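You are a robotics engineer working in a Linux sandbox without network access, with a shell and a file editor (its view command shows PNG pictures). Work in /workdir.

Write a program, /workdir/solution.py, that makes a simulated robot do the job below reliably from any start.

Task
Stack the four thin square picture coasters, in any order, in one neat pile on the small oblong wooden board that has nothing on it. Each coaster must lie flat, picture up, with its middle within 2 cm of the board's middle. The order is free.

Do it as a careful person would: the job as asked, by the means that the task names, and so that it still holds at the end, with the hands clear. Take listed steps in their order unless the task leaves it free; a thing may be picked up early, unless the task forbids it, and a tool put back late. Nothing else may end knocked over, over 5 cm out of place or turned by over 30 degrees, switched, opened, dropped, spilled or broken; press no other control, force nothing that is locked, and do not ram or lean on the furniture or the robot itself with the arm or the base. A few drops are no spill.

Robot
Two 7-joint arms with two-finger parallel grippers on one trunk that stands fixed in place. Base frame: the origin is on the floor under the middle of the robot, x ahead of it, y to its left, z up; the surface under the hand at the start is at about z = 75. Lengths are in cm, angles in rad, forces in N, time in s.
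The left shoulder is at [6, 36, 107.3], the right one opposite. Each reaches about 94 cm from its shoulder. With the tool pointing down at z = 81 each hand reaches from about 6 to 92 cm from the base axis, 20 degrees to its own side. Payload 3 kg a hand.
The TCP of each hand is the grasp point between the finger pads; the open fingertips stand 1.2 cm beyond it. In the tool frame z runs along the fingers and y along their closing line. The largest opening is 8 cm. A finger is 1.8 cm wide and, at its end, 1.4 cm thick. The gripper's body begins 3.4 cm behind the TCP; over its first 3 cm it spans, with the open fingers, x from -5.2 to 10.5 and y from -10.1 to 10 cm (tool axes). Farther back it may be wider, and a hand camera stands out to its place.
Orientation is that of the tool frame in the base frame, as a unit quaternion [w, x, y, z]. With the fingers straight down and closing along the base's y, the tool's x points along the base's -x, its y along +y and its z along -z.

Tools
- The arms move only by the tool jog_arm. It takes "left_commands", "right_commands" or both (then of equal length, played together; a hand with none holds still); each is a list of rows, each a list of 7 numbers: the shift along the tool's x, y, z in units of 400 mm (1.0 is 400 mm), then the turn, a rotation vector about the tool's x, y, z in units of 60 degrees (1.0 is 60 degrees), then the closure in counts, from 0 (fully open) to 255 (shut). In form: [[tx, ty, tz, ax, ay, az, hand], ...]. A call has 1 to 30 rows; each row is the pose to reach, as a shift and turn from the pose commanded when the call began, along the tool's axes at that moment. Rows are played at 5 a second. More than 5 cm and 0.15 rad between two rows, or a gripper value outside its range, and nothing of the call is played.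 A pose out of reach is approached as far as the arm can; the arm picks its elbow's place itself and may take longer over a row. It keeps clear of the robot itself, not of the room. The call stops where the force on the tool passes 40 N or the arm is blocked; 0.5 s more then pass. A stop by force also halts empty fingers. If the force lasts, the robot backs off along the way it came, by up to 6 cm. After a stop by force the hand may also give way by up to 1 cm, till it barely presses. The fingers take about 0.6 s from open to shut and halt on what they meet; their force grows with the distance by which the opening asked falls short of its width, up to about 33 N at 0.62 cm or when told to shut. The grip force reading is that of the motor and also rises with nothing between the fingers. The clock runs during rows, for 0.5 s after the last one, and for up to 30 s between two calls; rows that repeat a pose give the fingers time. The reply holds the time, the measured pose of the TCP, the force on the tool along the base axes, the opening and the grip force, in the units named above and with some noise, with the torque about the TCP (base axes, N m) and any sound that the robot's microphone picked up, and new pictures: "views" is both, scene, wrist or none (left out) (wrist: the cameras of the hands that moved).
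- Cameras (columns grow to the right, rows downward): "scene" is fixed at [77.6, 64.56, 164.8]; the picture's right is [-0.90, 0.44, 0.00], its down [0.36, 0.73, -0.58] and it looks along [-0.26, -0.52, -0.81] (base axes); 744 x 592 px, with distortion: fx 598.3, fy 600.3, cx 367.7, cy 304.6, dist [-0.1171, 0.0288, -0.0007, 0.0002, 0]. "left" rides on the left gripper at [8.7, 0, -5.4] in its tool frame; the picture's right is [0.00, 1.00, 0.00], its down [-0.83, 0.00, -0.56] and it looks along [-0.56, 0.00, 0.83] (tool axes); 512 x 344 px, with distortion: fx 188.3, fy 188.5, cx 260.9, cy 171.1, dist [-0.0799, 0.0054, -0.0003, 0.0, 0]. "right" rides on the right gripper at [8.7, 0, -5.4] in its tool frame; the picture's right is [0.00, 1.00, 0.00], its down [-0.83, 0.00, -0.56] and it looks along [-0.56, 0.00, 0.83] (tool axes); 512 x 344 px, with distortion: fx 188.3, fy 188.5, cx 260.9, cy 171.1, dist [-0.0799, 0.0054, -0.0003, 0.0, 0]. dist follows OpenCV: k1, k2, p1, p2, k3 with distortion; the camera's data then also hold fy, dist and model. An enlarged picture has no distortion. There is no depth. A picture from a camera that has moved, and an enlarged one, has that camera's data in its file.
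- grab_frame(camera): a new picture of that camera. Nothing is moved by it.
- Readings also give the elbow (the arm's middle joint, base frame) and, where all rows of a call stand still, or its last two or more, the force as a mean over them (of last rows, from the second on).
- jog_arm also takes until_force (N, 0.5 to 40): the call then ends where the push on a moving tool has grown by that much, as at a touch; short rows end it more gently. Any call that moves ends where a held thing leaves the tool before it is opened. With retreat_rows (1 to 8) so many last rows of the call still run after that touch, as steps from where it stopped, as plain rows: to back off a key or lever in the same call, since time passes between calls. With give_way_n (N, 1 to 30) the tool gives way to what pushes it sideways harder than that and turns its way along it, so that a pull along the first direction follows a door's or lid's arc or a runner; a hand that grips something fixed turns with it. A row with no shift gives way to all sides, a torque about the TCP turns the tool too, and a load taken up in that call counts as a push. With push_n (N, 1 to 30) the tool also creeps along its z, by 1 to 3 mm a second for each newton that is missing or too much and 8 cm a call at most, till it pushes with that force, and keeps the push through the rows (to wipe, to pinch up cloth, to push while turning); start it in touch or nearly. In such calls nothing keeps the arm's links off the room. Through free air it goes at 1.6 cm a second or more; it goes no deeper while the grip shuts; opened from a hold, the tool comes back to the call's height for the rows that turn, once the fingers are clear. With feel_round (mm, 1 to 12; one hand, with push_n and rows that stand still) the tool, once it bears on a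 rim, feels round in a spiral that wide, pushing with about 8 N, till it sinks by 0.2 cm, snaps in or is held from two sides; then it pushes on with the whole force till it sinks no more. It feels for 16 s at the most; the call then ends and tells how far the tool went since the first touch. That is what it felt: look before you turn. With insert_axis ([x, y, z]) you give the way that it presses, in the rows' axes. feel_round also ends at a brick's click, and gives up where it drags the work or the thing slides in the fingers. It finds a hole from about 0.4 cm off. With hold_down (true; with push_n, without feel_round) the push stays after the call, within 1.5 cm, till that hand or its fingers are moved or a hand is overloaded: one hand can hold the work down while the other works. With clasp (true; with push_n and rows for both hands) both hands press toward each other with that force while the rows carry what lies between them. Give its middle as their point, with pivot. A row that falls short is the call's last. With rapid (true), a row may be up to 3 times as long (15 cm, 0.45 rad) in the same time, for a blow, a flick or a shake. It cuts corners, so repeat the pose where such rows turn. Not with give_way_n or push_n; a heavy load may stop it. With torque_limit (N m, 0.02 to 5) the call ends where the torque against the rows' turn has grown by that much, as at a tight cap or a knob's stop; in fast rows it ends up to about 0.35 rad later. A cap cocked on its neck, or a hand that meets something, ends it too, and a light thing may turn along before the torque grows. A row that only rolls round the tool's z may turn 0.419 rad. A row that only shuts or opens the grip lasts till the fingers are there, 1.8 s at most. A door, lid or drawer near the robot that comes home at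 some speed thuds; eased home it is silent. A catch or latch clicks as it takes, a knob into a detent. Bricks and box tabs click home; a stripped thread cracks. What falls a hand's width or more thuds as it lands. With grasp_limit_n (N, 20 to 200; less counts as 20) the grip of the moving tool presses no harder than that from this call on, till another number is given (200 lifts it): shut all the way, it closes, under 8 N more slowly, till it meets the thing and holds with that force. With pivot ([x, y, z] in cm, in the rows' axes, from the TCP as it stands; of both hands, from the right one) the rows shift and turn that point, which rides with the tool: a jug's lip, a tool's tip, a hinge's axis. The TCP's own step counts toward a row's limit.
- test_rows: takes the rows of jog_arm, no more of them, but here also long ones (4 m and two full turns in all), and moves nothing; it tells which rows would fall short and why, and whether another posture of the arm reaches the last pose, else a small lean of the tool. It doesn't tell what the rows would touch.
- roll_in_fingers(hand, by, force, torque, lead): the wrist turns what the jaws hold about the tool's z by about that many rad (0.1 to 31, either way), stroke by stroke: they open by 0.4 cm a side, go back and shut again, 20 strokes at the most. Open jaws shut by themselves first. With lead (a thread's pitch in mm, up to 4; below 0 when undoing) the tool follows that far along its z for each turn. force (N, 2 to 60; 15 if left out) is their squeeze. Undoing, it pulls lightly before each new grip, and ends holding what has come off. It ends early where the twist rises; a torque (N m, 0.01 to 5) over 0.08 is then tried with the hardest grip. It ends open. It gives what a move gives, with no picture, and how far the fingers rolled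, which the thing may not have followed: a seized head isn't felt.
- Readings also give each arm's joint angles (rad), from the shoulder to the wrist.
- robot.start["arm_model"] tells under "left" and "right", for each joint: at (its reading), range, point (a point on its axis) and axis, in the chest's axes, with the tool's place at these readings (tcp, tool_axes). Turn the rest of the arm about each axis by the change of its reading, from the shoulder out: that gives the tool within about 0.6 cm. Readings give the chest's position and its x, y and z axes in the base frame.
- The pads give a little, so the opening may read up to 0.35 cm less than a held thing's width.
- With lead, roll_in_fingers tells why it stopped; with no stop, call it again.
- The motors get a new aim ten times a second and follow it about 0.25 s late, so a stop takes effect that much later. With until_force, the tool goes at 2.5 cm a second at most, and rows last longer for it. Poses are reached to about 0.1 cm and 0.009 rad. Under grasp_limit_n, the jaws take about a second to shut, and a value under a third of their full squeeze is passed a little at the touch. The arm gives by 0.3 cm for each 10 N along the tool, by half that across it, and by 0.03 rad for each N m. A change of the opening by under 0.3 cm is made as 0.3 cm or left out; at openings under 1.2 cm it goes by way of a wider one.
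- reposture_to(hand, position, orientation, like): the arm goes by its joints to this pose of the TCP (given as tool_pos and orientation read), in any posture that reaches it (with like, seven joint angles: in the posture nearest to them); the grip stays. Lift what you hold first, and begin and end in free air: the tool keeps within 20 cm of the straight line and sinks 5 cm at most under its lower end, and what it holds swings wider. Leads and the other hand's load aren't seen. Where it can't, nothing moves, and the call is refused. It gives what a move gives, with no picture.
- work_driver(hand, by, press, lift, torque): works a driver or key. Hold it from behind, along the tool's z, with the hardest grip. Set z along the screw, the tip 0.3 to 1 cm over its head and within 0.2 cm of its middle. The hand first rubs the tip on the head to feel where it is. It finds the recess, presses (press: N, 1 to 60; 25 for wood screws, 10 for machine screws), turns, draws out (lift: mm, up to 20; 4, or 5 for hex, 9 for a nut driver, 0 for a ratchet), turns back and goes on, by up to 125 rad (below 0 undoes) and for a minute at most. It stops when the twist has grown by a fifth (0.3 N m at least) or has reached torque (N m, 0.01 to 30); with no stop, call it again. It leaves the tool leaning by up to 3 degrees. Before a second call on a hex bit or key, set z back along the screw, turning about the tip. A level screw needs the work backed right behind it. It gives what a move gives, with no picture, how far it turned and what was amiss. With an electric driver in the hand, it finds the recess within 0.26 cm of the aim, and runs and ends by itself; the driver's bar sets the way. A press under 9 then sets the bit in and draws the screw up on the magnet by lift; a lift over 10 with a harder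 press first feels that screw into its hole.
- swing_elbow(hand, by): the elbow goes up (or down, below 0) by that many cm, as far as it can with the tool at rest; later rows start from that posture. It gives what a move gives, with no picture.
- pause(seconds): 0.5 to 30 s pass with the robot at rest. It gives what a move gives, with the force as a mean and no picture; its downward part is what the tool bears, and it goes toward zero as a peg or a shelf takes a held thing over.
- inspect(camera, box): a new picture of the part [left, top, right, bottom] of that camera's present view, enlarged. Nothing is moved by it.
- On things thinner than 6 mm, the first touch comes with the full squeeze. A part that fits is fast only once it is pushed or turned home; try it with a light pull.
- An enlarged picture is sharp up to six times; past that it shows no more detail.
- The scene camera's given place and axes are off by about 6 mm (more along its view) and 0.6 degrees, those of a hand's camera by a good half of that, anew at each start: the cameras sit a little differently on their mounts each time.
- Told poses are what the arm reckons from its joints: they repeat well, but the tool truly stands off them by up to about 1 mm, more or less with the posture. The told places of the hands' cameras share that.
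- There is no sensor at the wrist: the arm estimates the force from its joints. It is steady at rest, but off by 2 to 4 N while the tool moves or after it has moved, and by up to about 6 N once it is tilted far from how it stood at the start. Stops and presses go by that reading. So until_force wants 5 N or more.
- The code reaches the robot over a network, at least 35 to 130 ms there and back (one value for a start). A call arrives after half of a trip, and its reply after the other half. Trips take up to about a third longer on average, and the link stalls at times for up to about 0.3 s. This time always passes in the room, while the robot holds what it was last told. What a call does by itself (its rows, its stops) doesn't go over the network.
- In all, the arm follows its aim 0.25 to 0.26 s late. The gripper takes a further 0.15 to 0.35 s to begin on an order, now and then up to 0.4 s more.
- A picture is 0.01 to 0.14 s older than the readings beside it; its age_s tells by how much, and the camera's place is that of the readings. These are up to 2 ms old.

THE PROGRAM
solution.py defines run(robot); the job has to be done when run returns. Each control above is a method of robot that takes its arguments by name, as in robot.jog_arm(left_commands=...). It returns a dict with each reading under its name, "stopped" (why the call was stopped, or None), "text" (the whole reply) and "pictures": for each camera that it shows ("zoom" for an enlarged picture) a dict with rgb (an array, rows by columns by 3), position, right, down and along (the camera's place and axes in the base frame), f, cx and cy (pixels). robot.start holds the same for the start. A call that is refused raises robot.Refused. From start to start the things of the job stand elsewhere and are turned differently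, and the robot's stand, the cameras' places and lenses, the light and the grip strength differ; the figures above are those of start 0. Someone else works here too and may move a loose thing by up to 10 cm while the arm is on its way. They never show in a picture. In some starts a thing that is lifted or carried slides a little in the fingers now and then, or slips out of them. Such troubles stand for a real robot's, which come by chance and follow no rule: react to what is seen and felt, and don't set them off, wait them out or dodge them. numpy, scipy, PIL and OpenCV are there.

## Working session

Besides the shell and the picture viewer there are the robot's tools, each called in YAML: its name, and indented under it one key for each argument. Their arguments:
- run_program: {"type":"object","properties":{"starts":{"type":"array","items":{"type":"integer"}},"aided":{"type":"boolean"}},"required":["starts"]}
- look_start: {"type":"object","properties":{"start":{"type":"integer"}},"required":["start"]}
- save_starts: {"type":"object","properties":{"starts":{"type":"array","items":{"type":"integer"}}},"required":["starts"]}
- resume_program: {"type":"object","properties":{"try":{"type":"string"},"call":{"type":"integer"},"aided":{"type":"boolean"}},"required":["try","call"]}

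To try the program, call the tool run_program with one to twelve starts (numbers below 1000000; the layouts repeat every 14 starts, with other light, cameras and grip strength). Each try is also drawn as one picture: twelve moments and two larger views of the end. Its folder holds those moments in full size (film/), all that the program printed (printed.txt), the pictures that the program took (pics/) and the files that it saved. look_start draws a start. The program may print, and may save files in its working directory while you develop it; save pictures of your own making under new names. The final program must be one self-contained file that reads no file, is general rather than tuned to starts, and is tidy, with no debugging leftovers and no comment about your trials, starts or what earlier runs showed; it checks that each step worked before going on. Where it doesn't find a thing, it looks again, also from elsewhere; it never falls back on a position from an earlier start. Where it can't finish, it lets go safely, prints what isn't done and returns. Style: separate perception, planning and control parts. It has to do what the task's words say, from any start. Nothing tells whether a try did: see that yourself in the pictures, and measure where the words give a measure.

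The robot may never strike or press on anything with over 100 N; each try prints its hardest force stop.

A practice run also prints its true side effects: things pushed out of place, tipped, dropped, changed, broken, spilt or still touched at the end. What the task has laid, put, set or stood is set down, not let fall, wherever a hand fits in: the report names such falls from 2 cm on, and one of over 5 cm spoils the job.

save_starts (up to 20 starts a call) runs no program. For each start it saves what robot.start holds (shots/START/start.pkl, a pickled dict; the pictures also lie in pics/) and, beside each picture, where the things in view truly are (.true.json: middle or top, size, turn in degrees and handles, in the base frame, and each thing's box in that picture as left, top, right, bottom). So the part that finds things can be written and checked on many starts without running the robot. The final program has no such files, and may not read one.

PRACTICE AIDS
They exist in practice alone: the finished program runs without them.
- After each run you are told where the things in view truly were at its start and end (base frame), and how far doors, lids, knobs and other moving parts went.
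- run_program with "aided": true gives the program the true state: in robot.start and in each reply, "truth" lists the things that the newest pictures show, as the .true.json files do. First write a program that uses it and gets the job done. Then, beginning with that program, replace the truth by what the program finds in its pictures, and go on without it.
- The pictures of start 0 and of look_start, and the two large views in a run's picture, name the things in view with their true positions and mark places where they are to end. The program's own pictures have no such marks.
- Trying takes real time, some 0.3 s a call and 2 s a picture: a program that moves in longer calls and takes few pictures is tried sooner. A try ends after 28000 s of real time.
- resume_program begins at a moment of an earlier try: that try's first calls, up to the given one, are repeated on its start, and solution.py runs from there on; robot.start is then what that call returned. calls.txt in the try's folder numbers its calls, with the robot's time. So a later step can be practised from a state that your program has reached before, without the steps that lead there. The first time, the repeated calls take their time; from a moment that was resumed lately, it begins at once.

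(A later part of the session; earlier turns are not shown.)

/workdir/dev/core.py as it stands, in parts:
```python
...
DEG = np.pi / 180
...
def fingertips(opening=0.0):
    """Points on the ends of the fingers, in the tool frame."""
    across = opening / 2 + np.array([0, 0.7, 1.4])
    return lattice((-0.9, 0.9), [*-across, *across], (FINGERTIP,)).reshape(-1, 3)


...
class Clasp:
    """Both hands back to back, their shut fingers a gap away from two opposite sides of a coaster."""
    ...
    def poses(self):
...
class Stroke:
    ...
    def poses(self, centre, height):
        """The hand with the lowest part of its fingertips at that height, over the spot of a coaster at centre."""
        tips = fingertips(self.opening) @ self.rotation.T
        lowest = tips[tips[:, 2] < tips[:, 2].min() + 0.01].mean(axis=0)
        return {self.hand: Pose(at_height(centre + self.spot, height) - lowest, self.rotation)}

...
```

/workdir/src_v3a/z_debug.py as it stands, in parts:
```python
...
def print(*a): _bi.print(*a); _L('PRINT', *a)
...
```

```bash
cd /workdir && grep -v "track_" runs/018_start127/log.txt | cut -c1-200 | awk -F'[][]' '{split($2,a," "); if (a[1]>=55) print}'
```

```text
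[ 55 166.1] SLIDE S([ 47.85 -16.61] -21 z75.00 s0.98) Push(right [52.7  0.  -0. ] spot [0. 0.] shift [10.  8.])
[ 56 170.5]   locate 1 views S([ 47.85 -16.61] -21 z75.00 s0.98)    -> S([ 47.87 -16.57] -21 z75.00 s0.97) 
[ 57 171.9]   locate 1 views S([ 47.87 -16.57] -21 z75.00 s0.98)    -> S([ 47.87 -16.52] -21 z75.00 s0.96) 
[ 60 183.1]   locate 1 views S([57.87 -8.52] -21 z75.00 s0.98)    -> S([56.83 -8.5 ] -4 z75.00 s0.97) 
[ 63 188.5] STACK S([56.83 -8.5 ] -4 z75.00 s0.98) Clasp([56.83 -8.5 ] -4 lean 20 back 3.6)
[ 64 193.4]   locate 2 views S([56.83 -8.5 ] -4 z75.00 s0.98)    -> S([56.98 -8.33] -4 z75.00 s0.98) 
[ 65 195.0]   locate 2 views S([56.98 -8.33] -4 z75.00 s0.98)    -> S([57.06 -8.35] -3 z75.00 s0.95) 
[ 67 197.7]   land S([57.06 -8.35] -3 z75.00 s0.98) -> None lag [ 0.05 -0.02  0.01] [ 0.01 -0.03  0.  ]
[ 68 199.7]   close  -> None lag [ 0.1   0.28 -0.02] [ 0.02 -0.32 -0.02]
[ 71 209.1]   carry S([82.37 -6.09] -12 z77.70 s0.96) 79.20 -> None lag [0.23 0.38 0.06] [ 0.02 -0.36  0.01]
[ 71 209.1]   locate 3 views S([82.37 -6.09] -12 z75.00 s0.96)    -> S([82.43 -6.1 ] -11 z75.00 s0.95) 
[ 72 212.4]   locate 2 views S([82.37 -6.09] -12 z75.00 s0.96)    -> S([82.37 -5.96] -12 z75.00 s0.97) 
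[ 72 212.4]   locate 2 views S([82.37 -6.09] -12 z77.70 s0.96)   -> S([82.35 -6.01] -12 z77.70 s0.96) 
[ 73 216.5]   locate 3 views S([82.37 -6.09] -12 z75.00 s0.96)    -> S([82.47 -6.11] -11 z75.00 s0.94) 
[ 73 216.5]   find_slabs 3 views [9.50 9.50 0.50] 77.70   -> [S([79.73 -5.84] -12 z77.70 s0.90)] 
[ 73 216.5]   locate 3 views S([82.35 -6.01] -12 z77.70 s0.96)   -> S([79.73 -5.84] -12 z77.70 s0.90) 
[ 73 216.5]   find_slabs 3 views [9.50 9.50 0.50] 75.00 -> [] 
[ 73 216.5]   update 3 views -> None board S([82.37 -6.09] -12 z75.00 s0.96) loose [S([79.73 -5.84] -12 z77.70 s0.90)] pile [S([82.13 -6.27] -12 z76.20 s0.97) S([82.26 -6.49] -12 z76.70 s0.96) S([82.1
[ 74 216.5] STACK S([79.73 -5.84] -12 z77.70 s0.90) Clasp([79.73 -5.84] -12 lean 20 back 3.6)
[ 75 222.2]   find_slabs 2 views [9.50 9.50 0.50] 77.70   -> [S([82.34 -6.07] -12 z77.70 s0.92)] 
[ 75 222.2]   locate 2 views S([79.73 -5.84] -12 z77.70 s0.90)    -> S([82.34 -6.07] -12 z77.70 s0.92) 
[ 75 222.2]   stack raised a coaster lies 2.6 cm from where it is expected 
[ 75 222.2] PRINT Setback: a coaster lies 2.6 cm from where it is expected
[ 76 226.3]   locate 3 views S([82.37 -6.09] -12 z75.00 s0.96)    -> S([82.47 -6.1 ] -11 z75.00 s0.95) 
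[ 76 226.3]   find_slabs 3 views [9.50 9.50 0.50] 77.20   -> [S([79.24 -5.81] -12 z77.20 s0.88)] 
[ 76 226.3]   locate 3 views S([82.19 -6.33] -13 z77.20 s0.94)   -> S([81.99 -6.34] -12 z77.20 s0.81) 
[ 76 226.3]   find_slabs 3 views [9.50 9.50 0.50] 75.00 -> [] 
[ 76 226.3]   update 3 views -> None board S([82.37 -6.09] -12 z75.00 s0.96) loose [S([82.34 -6.07] -12 z77.70 s0.90)] pile [S([82.13 -6.27] -12 z76.20 s0.97) S([82.26 -6.49] -12 z76.70 s0.96) S([81.9
[ 77 226.3] STACK S([82.34 -6.07] -12 z77.70 s0.90) Clasp([82.34 -6.07] -12 lean 20 back 3.6)
[ 78 231.9]   locate 2 views S([82.34 -6.07] -12 z77.70 s0.90)    -> S([82.37 -5.99] -12 z77.70 s0.94) 
[ 79 233.3]   find_slabs 2 views [9.50 9.50 0.50] 77.70   -> [S([82.34 -6.06] -12 z77.70 s0.82)] 
[ 79 233.3]   locate 2 views S([82.37 -5.99] -12 z77.70 s0.90)    -> S([82.33 -6.05] -12 z77.70 s0.86) 
[ 81 236.2]   land S([82.33 -6.05] -12 z77.70 s0.90) -> None lag [ 0.01 -0.08  0.02] [-0.03  0.   -0.05]
[ 82 238.2]   close  -> None lag [0.2  0.37 0.01] [ 0.04 -0.39 -0.03]
[ 84 241.2]   carry S([82.37 -6.09] -12 z77.70 s0.96) 79.20 -> None lag [ 0.17  0.39 -0.01] [ 0.01 -0.36 -0.04]
[ 84 241.2]   locate 3 views S([82.37 -6.09] -12 z75.00 s0.96)    -> S([82.43 -6.1 ] -11 z75.00 s0.95) 
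[ 85 244.5]   locate 2 views S([82.37 -6.09] -12 z75.00 s0.96)    -> S([82.4  -5.93] -12 z75.00 s0.97) 
[ 85 244.5]   locate 2 views S([82.37 -6.09] -12 z77.70 s0.96)   -> S([82.31 -6.02] -13 z77.70 s0.90) 
[ 86 248.5]   locate 3 views S([82.37 -6.09] -12 z75.00 s0.96)    -> S([82.47 -6.11] -11 z75.00 s0.93) 
[ 86 248.5]   find_slabs 3 views [9.50 9.50 0.50] 77.70   -> [S([79.73 -5.85] -12 z77.70 s0.90)] 
[ 86 248.5]   locate 3 views S([82.31 -6.02] -13 z77.70 s0.90)   -> S([79.73 -5.85] -12 z77.70 s0.90) 
[ 86 248.5]   find_slabs 3 views [9.50 9.50 0.50] 75.00 -> [] 
[ 86 248.5]   update 3 views -> None board S([82.37 -6.09] -12 z75.00 s0.96) loose [S([79.73 -5.85] -12 z77.70 s0.90)] pile [S([82.13 -6.27] -12 z76.20 s0.97) S([82.26 -6.49] -12 z76.70 s0.96) S([81.9
[ 87 248.5] SLIDE S([79.73 -5.85] -12 z77.70 s0.90) Drag(right [180.  -0. -20.] spot [0. 0.] shift [-4. -9.])
[ 88 256.1]   find_slabs 1 views [9.50 9.50 0.50] 77.70   -> [S([82.44 -6.27] -13 z77.70 s0.97)] 
[ 88 256.1]   locate 1 views S([79.73 -5.85] -12 z77.70 s0.90)    -> S([82.44 -6.27] -13 z77.70 s0.97) 
[ 88 256.1]   slide raised a coaster lies 2.7 cm from where it is expected 
[ 88 256.1] PRINT Setback: a coaster lies 2.7 cm from where it is expected
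[ 89 261.4]   locate 3 views S([82.37 -6.09] -12 z75.00 s0.96)    -> S([82.49 -6.09] -12 z75.00 s0.94) 
[ 89 261.4]   find_slabs 3 views [9.50 9.50 0.50] 77.20   -> [S([81.87 -6.35] -12 z77.20 s0.82)] 
[ 89 261.4]   locate 3 views S([81.99 -6.34] -12 z77.20 s0.81)   -> S([81.91 -6.35] -12 z77.20 s0.82) 
[ 89 261.4]   find_slabs 3 views [9.50 9.50 0.50] 75.00 -> [] 
[ 89 261.4]   update 3 views -> None board S([82.37 -6.09] -12 z75.00 s0.96) loose [S([82.44 -6.27] -13 z77.70 s0.90)] pile [S([82.13 -6.27] -12 z76.20 s0.97) S([82.26 -6.49] -12 z76.70 s0.96) S([81.9
[ 90 261.4] SLIDE S([82.44 -6.27] -13 z77.70 s0.90) Drag(right [180.  -0. -30.] spot [0. 0.] shift [-6. -4.])
[ 91 268.7]   locate 1 views S([82.44 -6.27] -13 z77.70 s0.90)    -> S([82.43 -6.2 ] -13 z77.70 s0.95) 
[ 92 270.2]   locate 1 views S([82.43 -6.2 ] -13 z77.70 s0.90)    -> S([82.46 -6.21] -13 z77.70 s0.95) 
[ 95 282.6]   locate 1 views S([ 76.46 -10.21] -13 z77.70 s0.90)    -> S([ 76.12 -10.45] -13 z77.70 s0.95) 
[ 97 287.9] STACK S([ 76.12 -10.45] -13 z77.70 s0.90) Clasp([ 76.12 -10.45] -13 lean 20 back 3.6)
[ 98 293.1]   locate 2 views S([ 76.12 -10.45] -13 z77.70 s0.90)    -> S([ 75.88 -10.53] -12 z77.70 s0.98) 
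[ 99 294.5]   locate 2 views S([ 75.88 -10.53] -12 z77.70 s0.90)    -> S([ 75.91 -10.5 ] -11 z77.70 s0.96) 
[101 297.3]   land S([ 75.91 -10.5 ] -11 z77.70 s0.90) -> None lag [ 0.03 -0.1   0.04] [-0.03  0.01  0.03]
[102 299.3]   close  -> None lag [ 0.18  0.32 -0.04] [-0.03 -0.33 -0.05]
[104 303.7]   carry S([82.37 -6.09] -12 z77.70 s0.96) 79.20 -> None lag [0.21 0.36 0.03] [ 0.01 -0.34 -0.04]
[104 303.7]   locate 3 views S([82.37 -6.09] -12 z75.00 s0.96)    -> S([82.38 -6.13] -11 z75.00 s0.97) 
[105 307.0]   locate 2 views S([82.37 -6.09] -12 z75.00 s0.96)    -> S([82.35 -5.97] -12 z75.00 s0.93) 
[105 307.0]   locate 2 views S([82.37 -6.09] -12 z77.70 s0.96)   -> S([82.46 -6.04] -13 z77.70 s0.94) 
[106 311.0]   locate 3 views S([82.37 -6.09] -12 z75.00 s0.96)    -> S([82.43 -6.19] -11 z75.00 s0.92) 
[106 311.0]   find_slabs 3 views [9.50 9.50 0.50] 77.70   -> [S([79.83 -5.84] -12 z77.70 s0.86)] 
[106 311.0]   locate 3 views S([82.46 -6.04] -13 z77.70 s0.94)   -> S([82.4  -6.36] -12 z77.70 s0.80) 
[106 311.0]   find_slabs 3 views [9.50 9.50 0.50] 75.00 -> [] 
[106 311.0]   update 3 views -> None board S([82.37 -6.09] -12 z75.00 s0.96) loose [] pile [S([82.13 -6.27] -12 z76.20 s0.97) S([82.26 -6.49] -12 z76.70 s0.96) S([81.91 -6.35] -12 z77.20 s0.82) S([82.
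[106 311.0] PRINT 4 of 4 coasters are stacked on the board.
[106 311.0] real 1014 s, cpu 15 s
```

View /workdir/runs/018_start127/film.png

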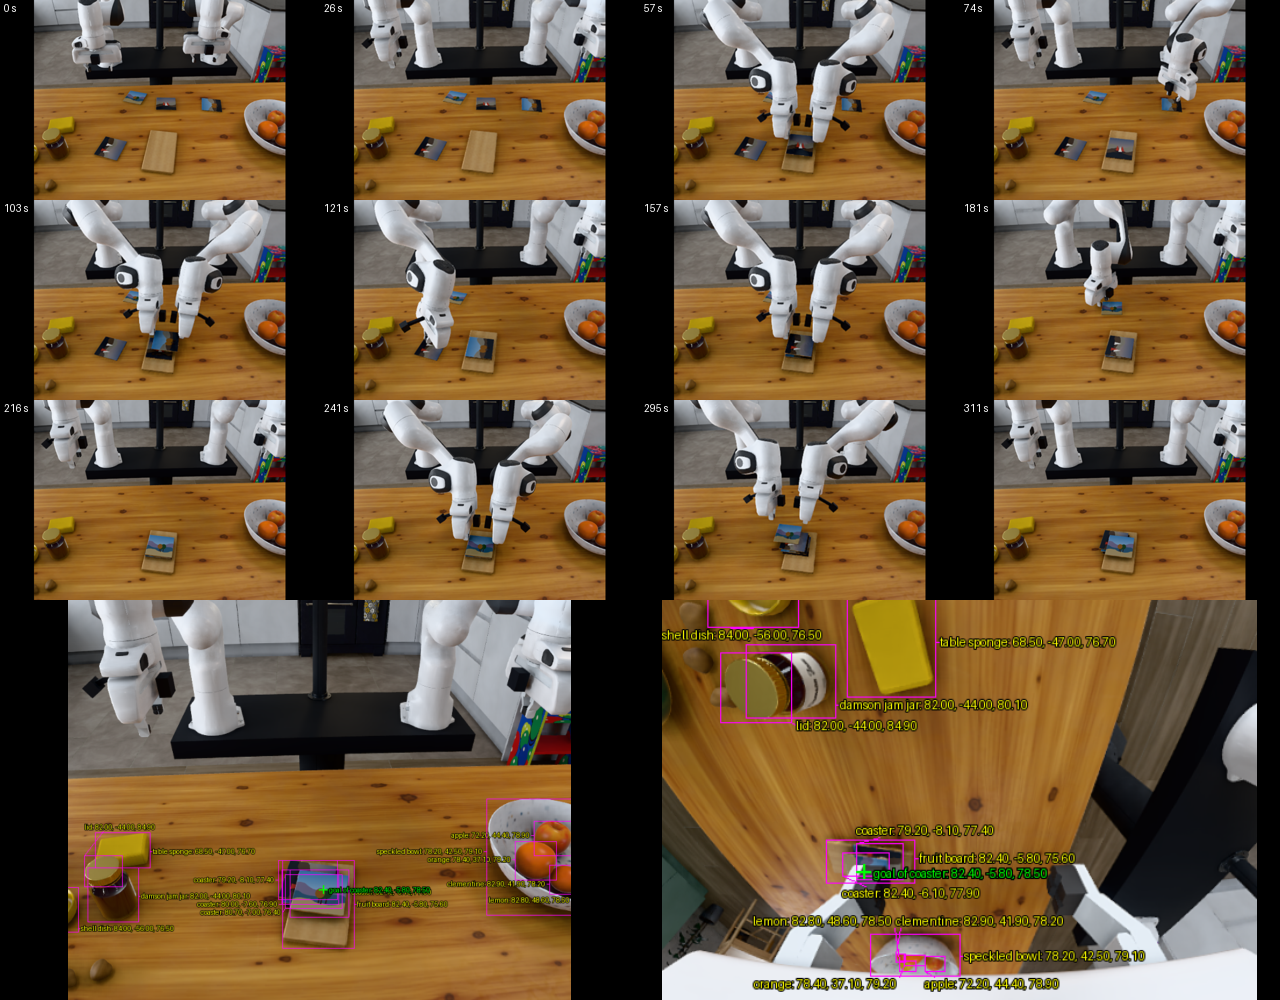

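```bash
cd /workdir && for s in 100 107 109 113 108 101; do echo "=== $s"; grep -v "track_" runs/018_start$s/log.txt | grep -B9 -A4 "PRINT Setback" | sed 's/\[9.50 9.50 0.50\]//; s/ z75.00//g' | cut -c1-210; done 2>&1 | grep -v "raised a\|stack raised"
```

```text
=== 100
[  6  26.7]   find_slabs 10 views  75.00 -> [S([52.26 36.42] -24 s0.98) S([ 52.51 -23.47] 20 s0.98) S([68.52 17.53] 6 s0.98) S([ 58.72 -42.5 ] -42 s0.96)] 
[  6  26.7]   update 10 views -> None board S([70.8   0.04] -29 s0.99) loose [S([52.26 36.42] -24 s0.98) S([ 52.51 -23.47] 20 s0.98) S([68.52 17.53] 6 s0.98) S([ 58.72 -42.5 ] -42 s0.96)] pile []
[  8  37.8]   feel_table  right  -> 0.03 
[ 10  41.6] STACK S([68.52 17.53] 6 s0.98) Clasp([68.52 17.53] 6 lean 10 back 3.0)
[ 11  47.0]   locate 2 views S([68.52 17.53] 6 s0.98)    -> S([68.61 17.43] 7 s0.97) 
[ 12  48.5]   locate 2 views S([68.61 17.43] 7 s0.98)    -> S([68.59 17.42] 7 s0.95) 
[ 14  51.3]   land S([68.59 17.42] 7 s0.98) -> None lag [ 0.05 -0.01  0.  ] [ 0.02 -0.01  0.05]
[ 15  53.3]   close raised there is nothing between the hands lag [ 0.05 -0.01  0.02] [ 0.02 -0.02 -0.01]
[ 15  53.3] PRINT Setback: there is nothing between the hands
[ 17  60.2]   locate 3 views S([70.8   0.04] -29 s0.99)    -> S([70.81 -0.07] -30 s0.94) 
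[ 17  60.2]   find_slabs 3 views  75.00 -> [S([ 58.71 -42.46] -42 s0.98) S([ 52.61 -23.5 ] 21 s0.98) S([76.06 13.84] 7 s0.96) S([52.28 36.41] -24 s0.96)] 
[ 17  60.2]   update 3 views -> None board S([70.8   0.04] -29 s0.99) loose [S([ 58.71 -42.46] -42 s0.98) S([ 52.61 -23.5 ] 21 s0.98) S([76.06 13.84] 7 s0.96) S([52.28 36.41] -24 s0.96)] pile []
[ 17  60.2]   find_slabs 3 views  76.20   -> [] 
=== 107
[ 24  82.3]   locate 1 views S([56.3  22.22] -31 s0.93)    -> S([55.92 21.7 ] -39 s0.97) 
[ 26  86.9] STACK S([55.92 21.7 ] -39 s0.93) Clasp([55.92 21.7 ] -39 lean 20 back 3.6)
[ 27  93.0]   find_slabs 2 views  75.00   -> [S([55.78 21.56] -38 s0.85)] 
[ 27  93.0]   locate 2 views S([55.92 21.7 ] -39 s0.93)    -> S([55.77 21.57] -38 s0.85) 
[ 28  94.7]   find_slabs 2 views  75.00   -> [S([55.72 21.58] -39 s0.83)] 
[ 28  94.7]   locate 2 views S([55.77 21.57] -38 s0.93)    -> S([55.73 21.58] -39 s0.84) 
[ 30  97.4]   land S([55.73 21.58] -39 s0.93) -> None lag [0.02 0.03 0.02] [-0.03 -0.02  0.02]
[ 31  99.4]   close raised there is nothing between the hands lag [0.11 0.11 0.06] [-0.04  0.02  0.13]
[ 31  99.4] PRINT Setback: there is nothing between the hands
[ 33 106.6]   locate 3 views S([85.    0.06] 15 s0.95)    -> S([85.02  0.04] 15 s0.90) 
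[ 33 106.6]   find_slabs 3 views  76.20   -> [S([85.03  0.05] 16 z76.20 s0.89)] 
[ 33 106.6]   locate 3 views S([85.04  0.03] 16 z76.20 s0.88)   -> S([85.04  0.02] 16 z76.20 s0.88) 
[ 33 106.6]   find_slabs 3 views  75.00 -> [S([ 60.72 -43.67] 29 s0.98) S([ 83.69 -28.25] 11 s0.98) S([55.49 20.79] -35 s0.96) S([84.79  0.7 ] 16 s0.83)] 
=== 109
[ 11  44.8]   locate 2 views S([53.89 -9.84] 10 s0.99)    -> S([53.96 -9.9 ] 10 s0.97) 
[ 12  46.2]   locate 2 views S([53.96 -9.9 ] 10 s0.99)    -> S([ 53.97 -10.06] 10 s0.95) 
[ 14  48.8]   land S([ 53.97 -10.06] 10 s0.99) -> None lag [ 0.02 -0.05  0.01] [ 0.04  0.03 -0.02]
[ 15  50.8]   close  -> None lag [ 0.03  0.38 -0.03] [ 0.1  -0.37 -0.03]
[ 17  58.3]   carry S([59.04 11.11] 34 z76.20 s0.99) 77.70 -> None lag [-0.1   0.29 -0.08] [ 0.27 -0.31  0.03]
[ 17  58.3]   find_slabs 3 views [19.00 11.00 1.20] 75.00   -> [S([48.65 16.49] 34 s0.83)] 
[ 17  58.3]   locate 3 views S([59.04 11.11] -56 s0.99)    -> None 
[ 19  66.5]   carry S([ 53.97 -10.06] 10 s0.99) 77.70 -> None lag [ 0.02  0.35 -0.07] [ 0.09 -0.36 -0.05]
[ 20  69.7] PRINT Setback: the board is not seen where it was
[ 21  73.9]   find_slabs 3 views [19.00 11.00 1.20] 75.00   -> [S([54.21 15.22] -56 s0.97)] 
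[ 21  73.9]   locate 3 views S([59.04 11.11] -56 s0.99)    -> S([54.21 15.22] -56 s0.97) 
[ 21  73.9]   find_slabs 3 views  75.00 -> [S([45.98 43.5 ] -13 s0.98) S([91.21 29.16] 29 s0.98) S([ 54.05 -10.19] 11 s0.98) S([68.91 -9.22] 6 s0.94) S([ 77.54 -61.12] -20 s0.78)] 
[ 21  73.9]   update 3 views -> None board S([54.21 15.22] -56 s0.97) loose [S([45.98 43.5 ] -13 s0.98) S([91.21 29.16] 29 s0.98) S([ 54.05 -10.19] 11 s0.98) S([68.91 -9.22] 6 s0.94)] pile []
=== 113
[  6  26.2]   locate 10 views S([82.53 -5.8 ] -11 s0.95)    -> S([82.53 -5.81] -11 s0.95) 
[  6  26.2]   find_slabs 10 views  75.00 -> [S([ 48.02 -16.44] -21 s0.99) S([53.72 -1.44] -5 s0.99) S([ 80.39 -24.53] -20 s0.99) S([55.99 20.35] -13 s0.98)] 
[  6  26.2]   update 10 views -> None board S([82.53 -5.8 ] -11 s0.95) loose [S([ 48.02 -16.44] -21 s0.99) S([53.72 -1.44] -5 s0.99) S([ 80.39 -24.53] -20 s0.99) S([55.99 20.35] -13 s0.98)] pile []
[  8  36.4]   feel_table  right  -> -0.01 
[ 10  39.8] STACK S([53.72 -1.44] -5 s0.99) Clasp([53.72 -1.44] -5 lean 20 back 3.6)
[ 11  44.2]   locate 2 views S([53.72 -1.44] -5 s0.99)    -> S([53.83 -1.53] -5 s0.98) 
[ 12  45.6]   find_slabs 2 views  75.00   -> [S([51.16 -0.41] 1 s0.87)] 
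[ 12  45.6]   locate 2 views S([53.83 -1.53] -5 s0.99)    -> S([51.16 -0.41] 1 s0.87) 
[ 12  45.6] PRINT Setback: a coaster lies 2.9 cm from where it is expected
[ 13  49.8]   locate 3 views S([82.53 -5.8 ] -11 s0.95)    -> S([82.55 -5.8 ] -11 s0.90) 
[ 13  49.8]   find_slabs 3 views  75.00 -> [S([ 80.42 -24.55] -20 s0.98) S([ 48.06 -16.42] -21 s0.98) S([46.91  1.4 ] -2 s0.97) S([56.03 20.38] -13 s0.96)] 
[ 13  49.8]   update 3 views -> None board S([82.53 -5.8 ] -11 s0.95) loose [S([ 80.42 -24.55] -20 s0.98) S([ 48.06 -16.42] -21 s0.98) S([46.91  1.4 ] -2 s0.97) S([56.03 20.38] -13 s0.96)] pile []
[ 14  49.8] SLIDE S([56.03 20.38] -13 s0.96) Push(left [-77.66   0.    -0.  ] spot [0. 0.] shift [ 2. -5.])
=== 108
[ 38 123.0]   find_slabs 3 views  76.70   -> [S([52.83 13.08] 40 z76.70 s0.85)] 
[ 38 123.0]   locate 3 views S([52.81 12.95] 41 z76.70 s0.97)   -> S([52.79 13.03] 40 z76.70 s0.85) 
[ 38 123.0]   find_slabs 3 views  75.00 -> [S([ 80.31 -14.82] -4 s0.97) S([51.27 36.21] 26 s0.92) S([ 78.39 -58.65] -2 s0.75)] 
[ 38 123.0]   update 3 views -> None board S([52.59 12.73] -48 s0.98) loose [S([ 80.31 -14.82] -4 s0.97) S([51.27 36.21] 26 s0.92)] pile [S([52.53 12.72] 41 z76.20 s0.93) S([52.79 13.03] 40 z76.70 s0.85)]
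[ 39 123.0] SLIDE S([ 80.31 -14.82] -4 s0.97) Drag(right [150.   -10.   -17.32] spot [0. 0.] shift [-4. 10.])
[ 40 129.8]   locate 1 views S([ 80.31 -14.82] -4 s0.97)    -> S([ 80.31 -14.99] -3 s0.96) 
[ 41 131.2]   find_slabs 1 views  75.00   -> [S([ 82.49 -16.11] -3 s0.96)] 
[ 41 131.2]   locate 1 views S([ 80.31 -14.99] -3 s0.97)    -> S([ 82.49 -16.11] -3 s0.96) 
[ 41 131.2] PRINT Setback: a coaster lies 2.5 cm from where it is expected
[ 42 135.8]   locate 3 views S([52.59 12.73] -48 s0.98)    -> S([52.53 12.72] -48 s0.92) 
[ 42 135.8]   find_slabs 3 views  76.70   -> [S([52.84 13.08] 40 z76.70 s0.86)] 
[ 42 135.8]   locate 3 views S([52.79 13.03] 40 z76.70 s0.85)   -> S([52.78 13.05] 40 z76.70 s0.86) 
[ 42 135.8]   find_slabs 3 views  75.00 -> [S([ 86.4  -18.13] -4 s0.98) S([51.27 36.21] 26 s0.94) S([ 78.77 -56.75] -9 s0.74) S([52.12 11.71] 41 s0.72)] 
=== 101
[  6  25.7]   locate 10 views S([58.04  7.22] 20 s0.99)    -> S([58.04  7.22] 20 s0.99) 
[  6  25.7]   find_slabs 10 views  75.00 -> [S([78.67  6.2 ] -4 s0.98) S([62.51 -9.35] 20 s0.97) S([ 61.21 -36.24] 22 s0.95) S([62.  44.9] 19 s0.94)] 
[  6  25.7]   update 10 views -> None board S([58.04  7.22] 20 s0.99) loose [S([78.67  6.2 ] -4 s0.98) S([62.51 -9.35] 20 s0.97) S([ 61.21 -36.24] 22 s0.95) S([62.  44.9] 19 s0.94)] pile []
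[  8  35.5]   feel_table  left  -> 0.09 
[ 10  38.7] STACK S([62.51 -9.35] 20 s0.97) Clasp([62.51 -9.35] 20 lean 0 back 1.4)
[ 11  44.1]   locate 2 views S([62.51 -9.35] 20 s0.97)    -> S([62.53 -9.47] 20 s0.92) 
[ 12  45.5]   find_slabs 2 views  75.00   -> [S([ 59.07 -14.5 ] 18 s0.91)] 
[ 12  45.5]   locate 2 views S([62.53 -9.47] 20 s0.97)    -> S([ 59.07 -14.5 ] 18 s0.91) 
[ 12  45.5] PRINT Setback: a coaster lies 6.1 cm from where it is expected
[ 13  50.2]   locate 3 views S([58.04  7.22] 20 s0.99)    -> S([58.03  7.23] 20 s0.96) 
[ 13  50.2]   find_slabs 3 views  75.00 -> [S([ 61.2  -36.21] 22 s0.98) S([78.74  6.19] -4 s0.98) S([ 58.47 -15.23] 19 s0.98) S([61.99 44.88] 19 s0.94)] 
[ 13  50.2]   update 3 views -> None board S([58.04  7.22] 20 s0.99) loose [S([ 61.2  -36.21] 22 s0.98) S([78.74  6.19] -4 s0.98) S([ 58.47 -15.23] 19 s0.98) S([61.99 44.88] 19 s0.94)] pile []
[ 14  50.2] STACK S([78.74  6.19] -4 s0.98) Clasp([78.74  6.19] -4 lean 10 back 3.0)
```

```bash
cd /workdir && diff <(cat src/[a-f]_*.py) dev/core.py && echo same; grep -n "feel_table" runs/01[78]_start*/log.txt | awk '{print $1,$(NF-2),$NF}' | tr '\n' ';' | sed 's/runs\///g; s/\/log.txt:[0-9]*:\[//g'; echo; grep -n -A22 "class Tongs" src_v2/e_ctl.py | head -5; grep -n -A16 "def land\|def close\|def take\|def seize" src_v2/e_ctl.py | head -60; grep -n "^[A-Z_, ]* = " src_v2/e_ctl.py
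python3 - <<'EOF'
import sys; sys.path.insert(0,'/workdir/dev')
from core import *
np.set_printoptions(precision=2,suppress=True)
for lean in (0,20):
    p=Clasp(np.zeros(2),0,0.17,0,lean*DEG,3.6).poses()['right']
    t=p.position+fingertips()@p.rotation.T
    print(lean,t[np.argsort(t[:,2])][:8].tolist().__repr__()[:0]); print(t[np.abs(t[:,1]+4.75)<0.1], t[t[:,2].argmin()])
EOF
```

```text
same
017_start102 left 0.03;017_start104 right 0.01;017_start106 left 0.01;017_start110 left 0.02;018_start100 right 0.03;018_start101 left 0.09;018_start103 left 0.05;018_start105 left 0.06;018_start107 right 0.00;018_start108 left 0.02;018_start109 left 0.05;018_start111 right 0.08;018_start112 left 0.01;018_start113 right -0.01;018_start121 right 0.02;018_start127 right 0.05;
160:class Tongs:
161-    """The two hands worked together as one pair of tongs."""
162-
163-    def __init__(self, arms, clasp):
164-        self.arms, self.clasp = arms, clasp
194:    def close(self, base):
195-        self.hold(self.steps(0.5, height=base + 0.13) + self.steps(0.3, gap=-SQUEEZE))
196-
197-    def carry(self, place, height, views="none"):
198-        self.hold(self.steps(0.8, height=height) + self.steps(1.6, centre=place.centre, yaw=place.yaw), views)
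199-
200-    def set_down(self, base):
201-        """Lower the coaster, let go of it and rise to look at it."""
202-        self.hold(self.steps(0.4, height=base + 0.18))
203-        self.arms.follow(self.steps(0.4, gap=0.7) + self.steps(1.5, height=base + 2)
204-                         + self.steps(3.0, height=base + LOOK_HEIGHT, gap=3), views="wrist")
205-
206-
5:MOST_ROWS = 30
6:TRAVEL_HEIGHT = 19.0
8:TOUCH, PRESS, SQUEEZE = 0.22, 0.25, 0.4
10:ELBOWS_OUT = [-1.4, 0.6, 1.55, 2.1, -0.68, 1.12, -1.07]
23:REST = both_hands(60, 37, 103, 90)
25:REST_OPENINGS = {"left": 0.0, "right": 8.0}
26:VIEWPOINTS = [[both_hands(44, 25, 112, 0), both_hands(77, 25, 106, 175, 25)],
0 
[[-2.2  -4.75  0.33]
 [-1.5  -4.75  0.33]
 [-0.8  -4.75  0.33]
 [-2.2  -4.75  0.33]
 [-2.9  -4.75  0.33]
 [-3.6  -4.75  0.33]] [-2.2  -6.54  0.17]
20 
[[-2.28 -4.79  0.8 ]
 [-1.63 -4.81  1.04]
 [-0.97 -4.83  1.28]
 [-2.28 -4.79  0.8 ]
 [-2.94 -4.77  0.57]
 [-3.6  -4.75  0.33]] [-3.6  -6.54  0.17]
```

```bash
cd /workdir && python3 - <<'EOF'
import re,glob,numpy as np
np.set_printoptions(precision=2,suppress=True,linewidth=200)
R=[]
for f in sorted(glob.glob('runs/01[78]_start*/log.txt')):
    for l in open(f):
        m=re.search(r'STACK.*lean (\d+) back',l)
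        if m: lean=int(m[1])
        m=re.search(r'  (land|close) .*lag \[(.*?)\] \[(.*?)\]',l)
        if m:
            z=[float(m[k].split()[2]) for k in (2,3)]
            if m[1]=='land': z0=z
            else: R.append([lean,*z0,*z])
R=np.array(R)
for lean in np.unique(R[:,0]):
    r=R[R[:,0]==lean]; print(lean,len(r),'land z',np.percentile(r[:,1:3],[0,10,50,90,100]),'close z',np.percentile(r[:,3:],[0,10,50,90,100]))
EOF
ls runs/018_start107/pics | tr '\n' ' ' | cut -c1-1500
```

```text
0.0 28 land z [-0.09 -0.04 -0.    0.04  0.06] close z [-0.11 -0.08 -0.02  0.05  0.06]
10.0 10 land z [-0.06 -0.04 -0.01  0.03  0.05] close z [-0.09 -0.07 -0.01  0.04  0.05]
15.0 8 land z [-0.08 -0.07 -0.01  0.04  0.05] close z [-0.05 -0.04 -0.01  0.01  0.06]
20.0 23 land z [-0.05 -0.03  0.01  0.04  0.09] close z [-0.05 -0.04  0.    0.06  0.13]
000_left.json 000_left.png 000_right.json 000_right.png 000_scene.json 000_scene.png 001_left.json 001_left.png 001_right.json 001_right.png 004_left.json 004_left.png 004_right.json 004_right.png 005_left.json 005_left.png 005_right.json 005_right.png 005_scene.json 005_scene.png 015_left.json 015_left.png 015_right.json 015_right.png 016_left.json 016_left.png 016_right.json 016_right.png 023_left.json 023_left.png 023_right.json 023_right.png 023_scene.json 023_scene.png 024_left.json 024_left.png 024_right.json 024_right.png 025_left.json 025_left.png 025_right.json 025_right.png 025_scene.json 025_scene.png 027_left.json 027_left.png 029_left.json 029_left.png 031_left.json 031_left.png 035_left.json 035_left.png 035_right.json 035_right.png 037_left.json 037_left.png 037_right.json 037_right.png 043_left.json 043_left.png 043_right.json 043_right.png 043_scene.json 043_scene.png 045_left.json 045_left.png 045_right.json 045_right.png 047_left.json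 047_left.png 047_right.json 047_right.png 055_left.json 055_left.png 055_right.json 055_right.png 055_scene.json 055_scene.png 056_left.json 056_left.png 056_right.json 056_right.png 057_left.json 057_left.png 057_right.json 057_right.png 057_scene.json 057_scene.png 060_right.json 060_right.png 062_right.json 062_right.png 067_right.json 067_right.png 070_right.json 070_right.png 071_right.json 071_right.png 073_right.json 073_right.png 077_left.json 077_left.png 077_right.json 077_right.png 078_left.json 078_left.png 078_rig
```

```bash
cd /workdir && sed -n 176,193p src_v2/e_ctl.py; grep -n -A12 "def feel\|def touch" src_v2/e_ctl.py | head -40; grep -h -v TRUTH runs/015_start64/log.txt | sed -n 8,24p | cut -c1-160
```

```text
    def feel_table(self, table_z):
        """Touch the table with both hands, to learn at what height each of them meets it."""
        for depth in TOUCH * np.arange(1, 4):
            self.arms.follow(self.steps(1.0, height=table_z + 0.55 - depth) + self.steps(0.15, height=table_z - depth))
            lags = {hand: self.arms.lag(hand)[2] for hand in SIDES}
            if abs(lags["left"] - lags["right"]) > 0.25 or max(lags.values()) > TOUCH + 0.35:
                raise Setback("a fingertip stands on something")
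            if min(lags.values()) > 0.06:
                self.trim = {hand: lag - depth for hand, lag in lags.items()}
                return
        raise Setback("the fingertips do not meet the table")

    def hold(self, steps, views="none"):
        """Follow steps after which the coaster has to be between the hands."""
        self.arms.follow(steps, views)
        if (self.arms.lag("left") - self.arms.lag("right")) @ self.clasp.leftward < 0.5 * SQUEEZE:
            raise Setback("there is nothing between the hands")

176:    def feel_table(self, table_z):
177-        """Touch the table with both hands, to learn at what height each of them meets it."""
178-        for depth in TOUCH * np.arange(1, 4):
179-            self.arms.follow(self.steps(1.0, height=table_z + 0.55 - depth) + self.steps(0.15, height=table_z - depth))
180-            lags = {hand: self.arms.lag(hand)[2] for hand in SIDES}
181-            if abs(lags["left"] - lags["right"]) > 0.25 or max(lags.values()) > TOUCH + 0.35:
182-                raise Setback("a fingertip stands on something")
183-            if min(lags.values()) > 0.06:
184-                self.trim = {hand: lag - depth for hand, lag in lags.items()}
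185-                return
186-        raise Setback("the fingertips do not meet the table")
187-
188-    def hold(self, steps, views="none"):
[  8  36.7]   track_coaster 2 views S([ 66.84 -14.58] -21 z75.00 s0.91) -> 0.25 
[  9  38.3]   find_slabs 2 views [9.50 9.50 0.50] 75.00 [[ 53.65 -27.73] [ 79.65  -1.73]] [1.00 0.70] -> [S([ 66.56 -14.75] -21 z75.00 s0.77)] 
[  9  38.3]   track_coaster 2 views S([ 66.65 -14.73] -21 z75.00 s0.91) -> 0.09 
[ 12  41.8]   feel_table 75.00 -> None lag [-0.    0.03  0.18] [-0.02 -0.05  0.21]
[ 13  44.2]   close 75.00 -> None lag [ 0.19  0.3  -0.02] [-0.01 -0.28 -0.02]
[ 14  51.1]   carry S([83.88  3.78] -37 z76.20 s0.00) 77.70 -> None lag [0.14 0.34 0.03] [-0.08 -0.22 -0.16]
[ 14  51.1]   track_board 3 views -> 0.00 S([83.88  3.78] -37 z75.00 s0.96)
[ 16  55.8]   track_board 2 views -> 0.00 S([83.88  3.78] -37 z75.00 s0.96)
[ 16  55.8]   find_slabs 2 views [9.50 9.50 0.50] 76.20 [[76.88 -3.22] [90.88 10.78]] [0.50 0.40] -> [S([84.03  3.85] -36 z76.20 s0.90)] 
[ 17  59.8]   track_board 3 views -> 0.00 S([83.88  3.78] -37 z75.00 s0.96)
[ 17  59.8]   find_slabs 3 views [9.50 9.50 0.50] 76.20 [[76.88 -3.22] [90.88 10.78]] [0.50 0.40] -> [S([84.17  3.77] -36 z76.20 s0.97)] 
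[ 17  59.8]   find_slabs 3 views [9.50 9.50 0.50] 75.00 -> [S([47.87 22.51] -39 z75.00 s0.96) S([45.42 38.29] 41 z75.00 s0.87) S([ 41.91 -41.66] 20 z75.00 s0.87
[ 17  59.8]   update 3 views -> None board S([83.88  3.78] -37 z75.00 s0.96) loose [S([47.87 22.51] -39 z75.00 s0.96) S([45.42 38.29] 41 z75.00 s0.87) S([ 41.91
[ 18  59.8] SLIDE S([47.87 22.51] -39 z75.00 s0.96) Push(left [-4.76  0.   -0.  ] spot [0. 0.] shift [7. 0.])
[ 19  67.2]   find_slabs 1 views [9.50 9.50 0.50] 75.00 [[34.87  9.51] [60.87 35.51]] [1.00 0.70] -> [S([47.82 22.57] -38 z75.00 s0.90)] 
[ 19  67.2]   track_coaster 1 views S([47.87 22.51] -39 z75.00 s0.96) -> 0.08 
[ 20  68.7]   find_slabs 1 views [9.50 9.50 0.50] 75.00 [[34.82  9.57] [60.82 35.57]] [1.00 0.70] -> [S([47.84 22.55] -38 z75.00 s0.89)] 
```

```bash
cd /workdir && python3 - <<'EOF'
import re,glob,numpy as np
np.set_printoptions(precision=2,suppress=True,linewidth=200)
R=[]
for f in sorted(glob.glob('runs/01[45]_start*/log.txt')):
    lean=None
    for l in open(f):
        m=re.search(r'STACK.*lean (\d+) back',l)
        if m: lean=int(m[1])
        m=re.search(r'  feel_table .* -> None lag \[(.*?)\] \[(.*?)\]',l)
        if m: R.append([lean,*[float(m[k].split()[2])-.22 for k in (1,2)]])
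R=np.array(R)
for lean in np.unique(R[:,0]):
    r=R[R[:,0]==lean]; print(lean,len(r),'trim',np.percentile(r[:,1:3],[0,10,50,90,100]))
EOF
```

```text
0.0 26 trim [-0.07 -0.03  0.04  0.06  0.07]
10.0 11 trim [-0.08 -0.03  0.01  0.04  0.04]
15.0 12 trim [-0.04 -0.02  0.    0.02  0.03]
20.0 17 trim [-0.05 -0.04 -0.01  0.01  0.04]
```

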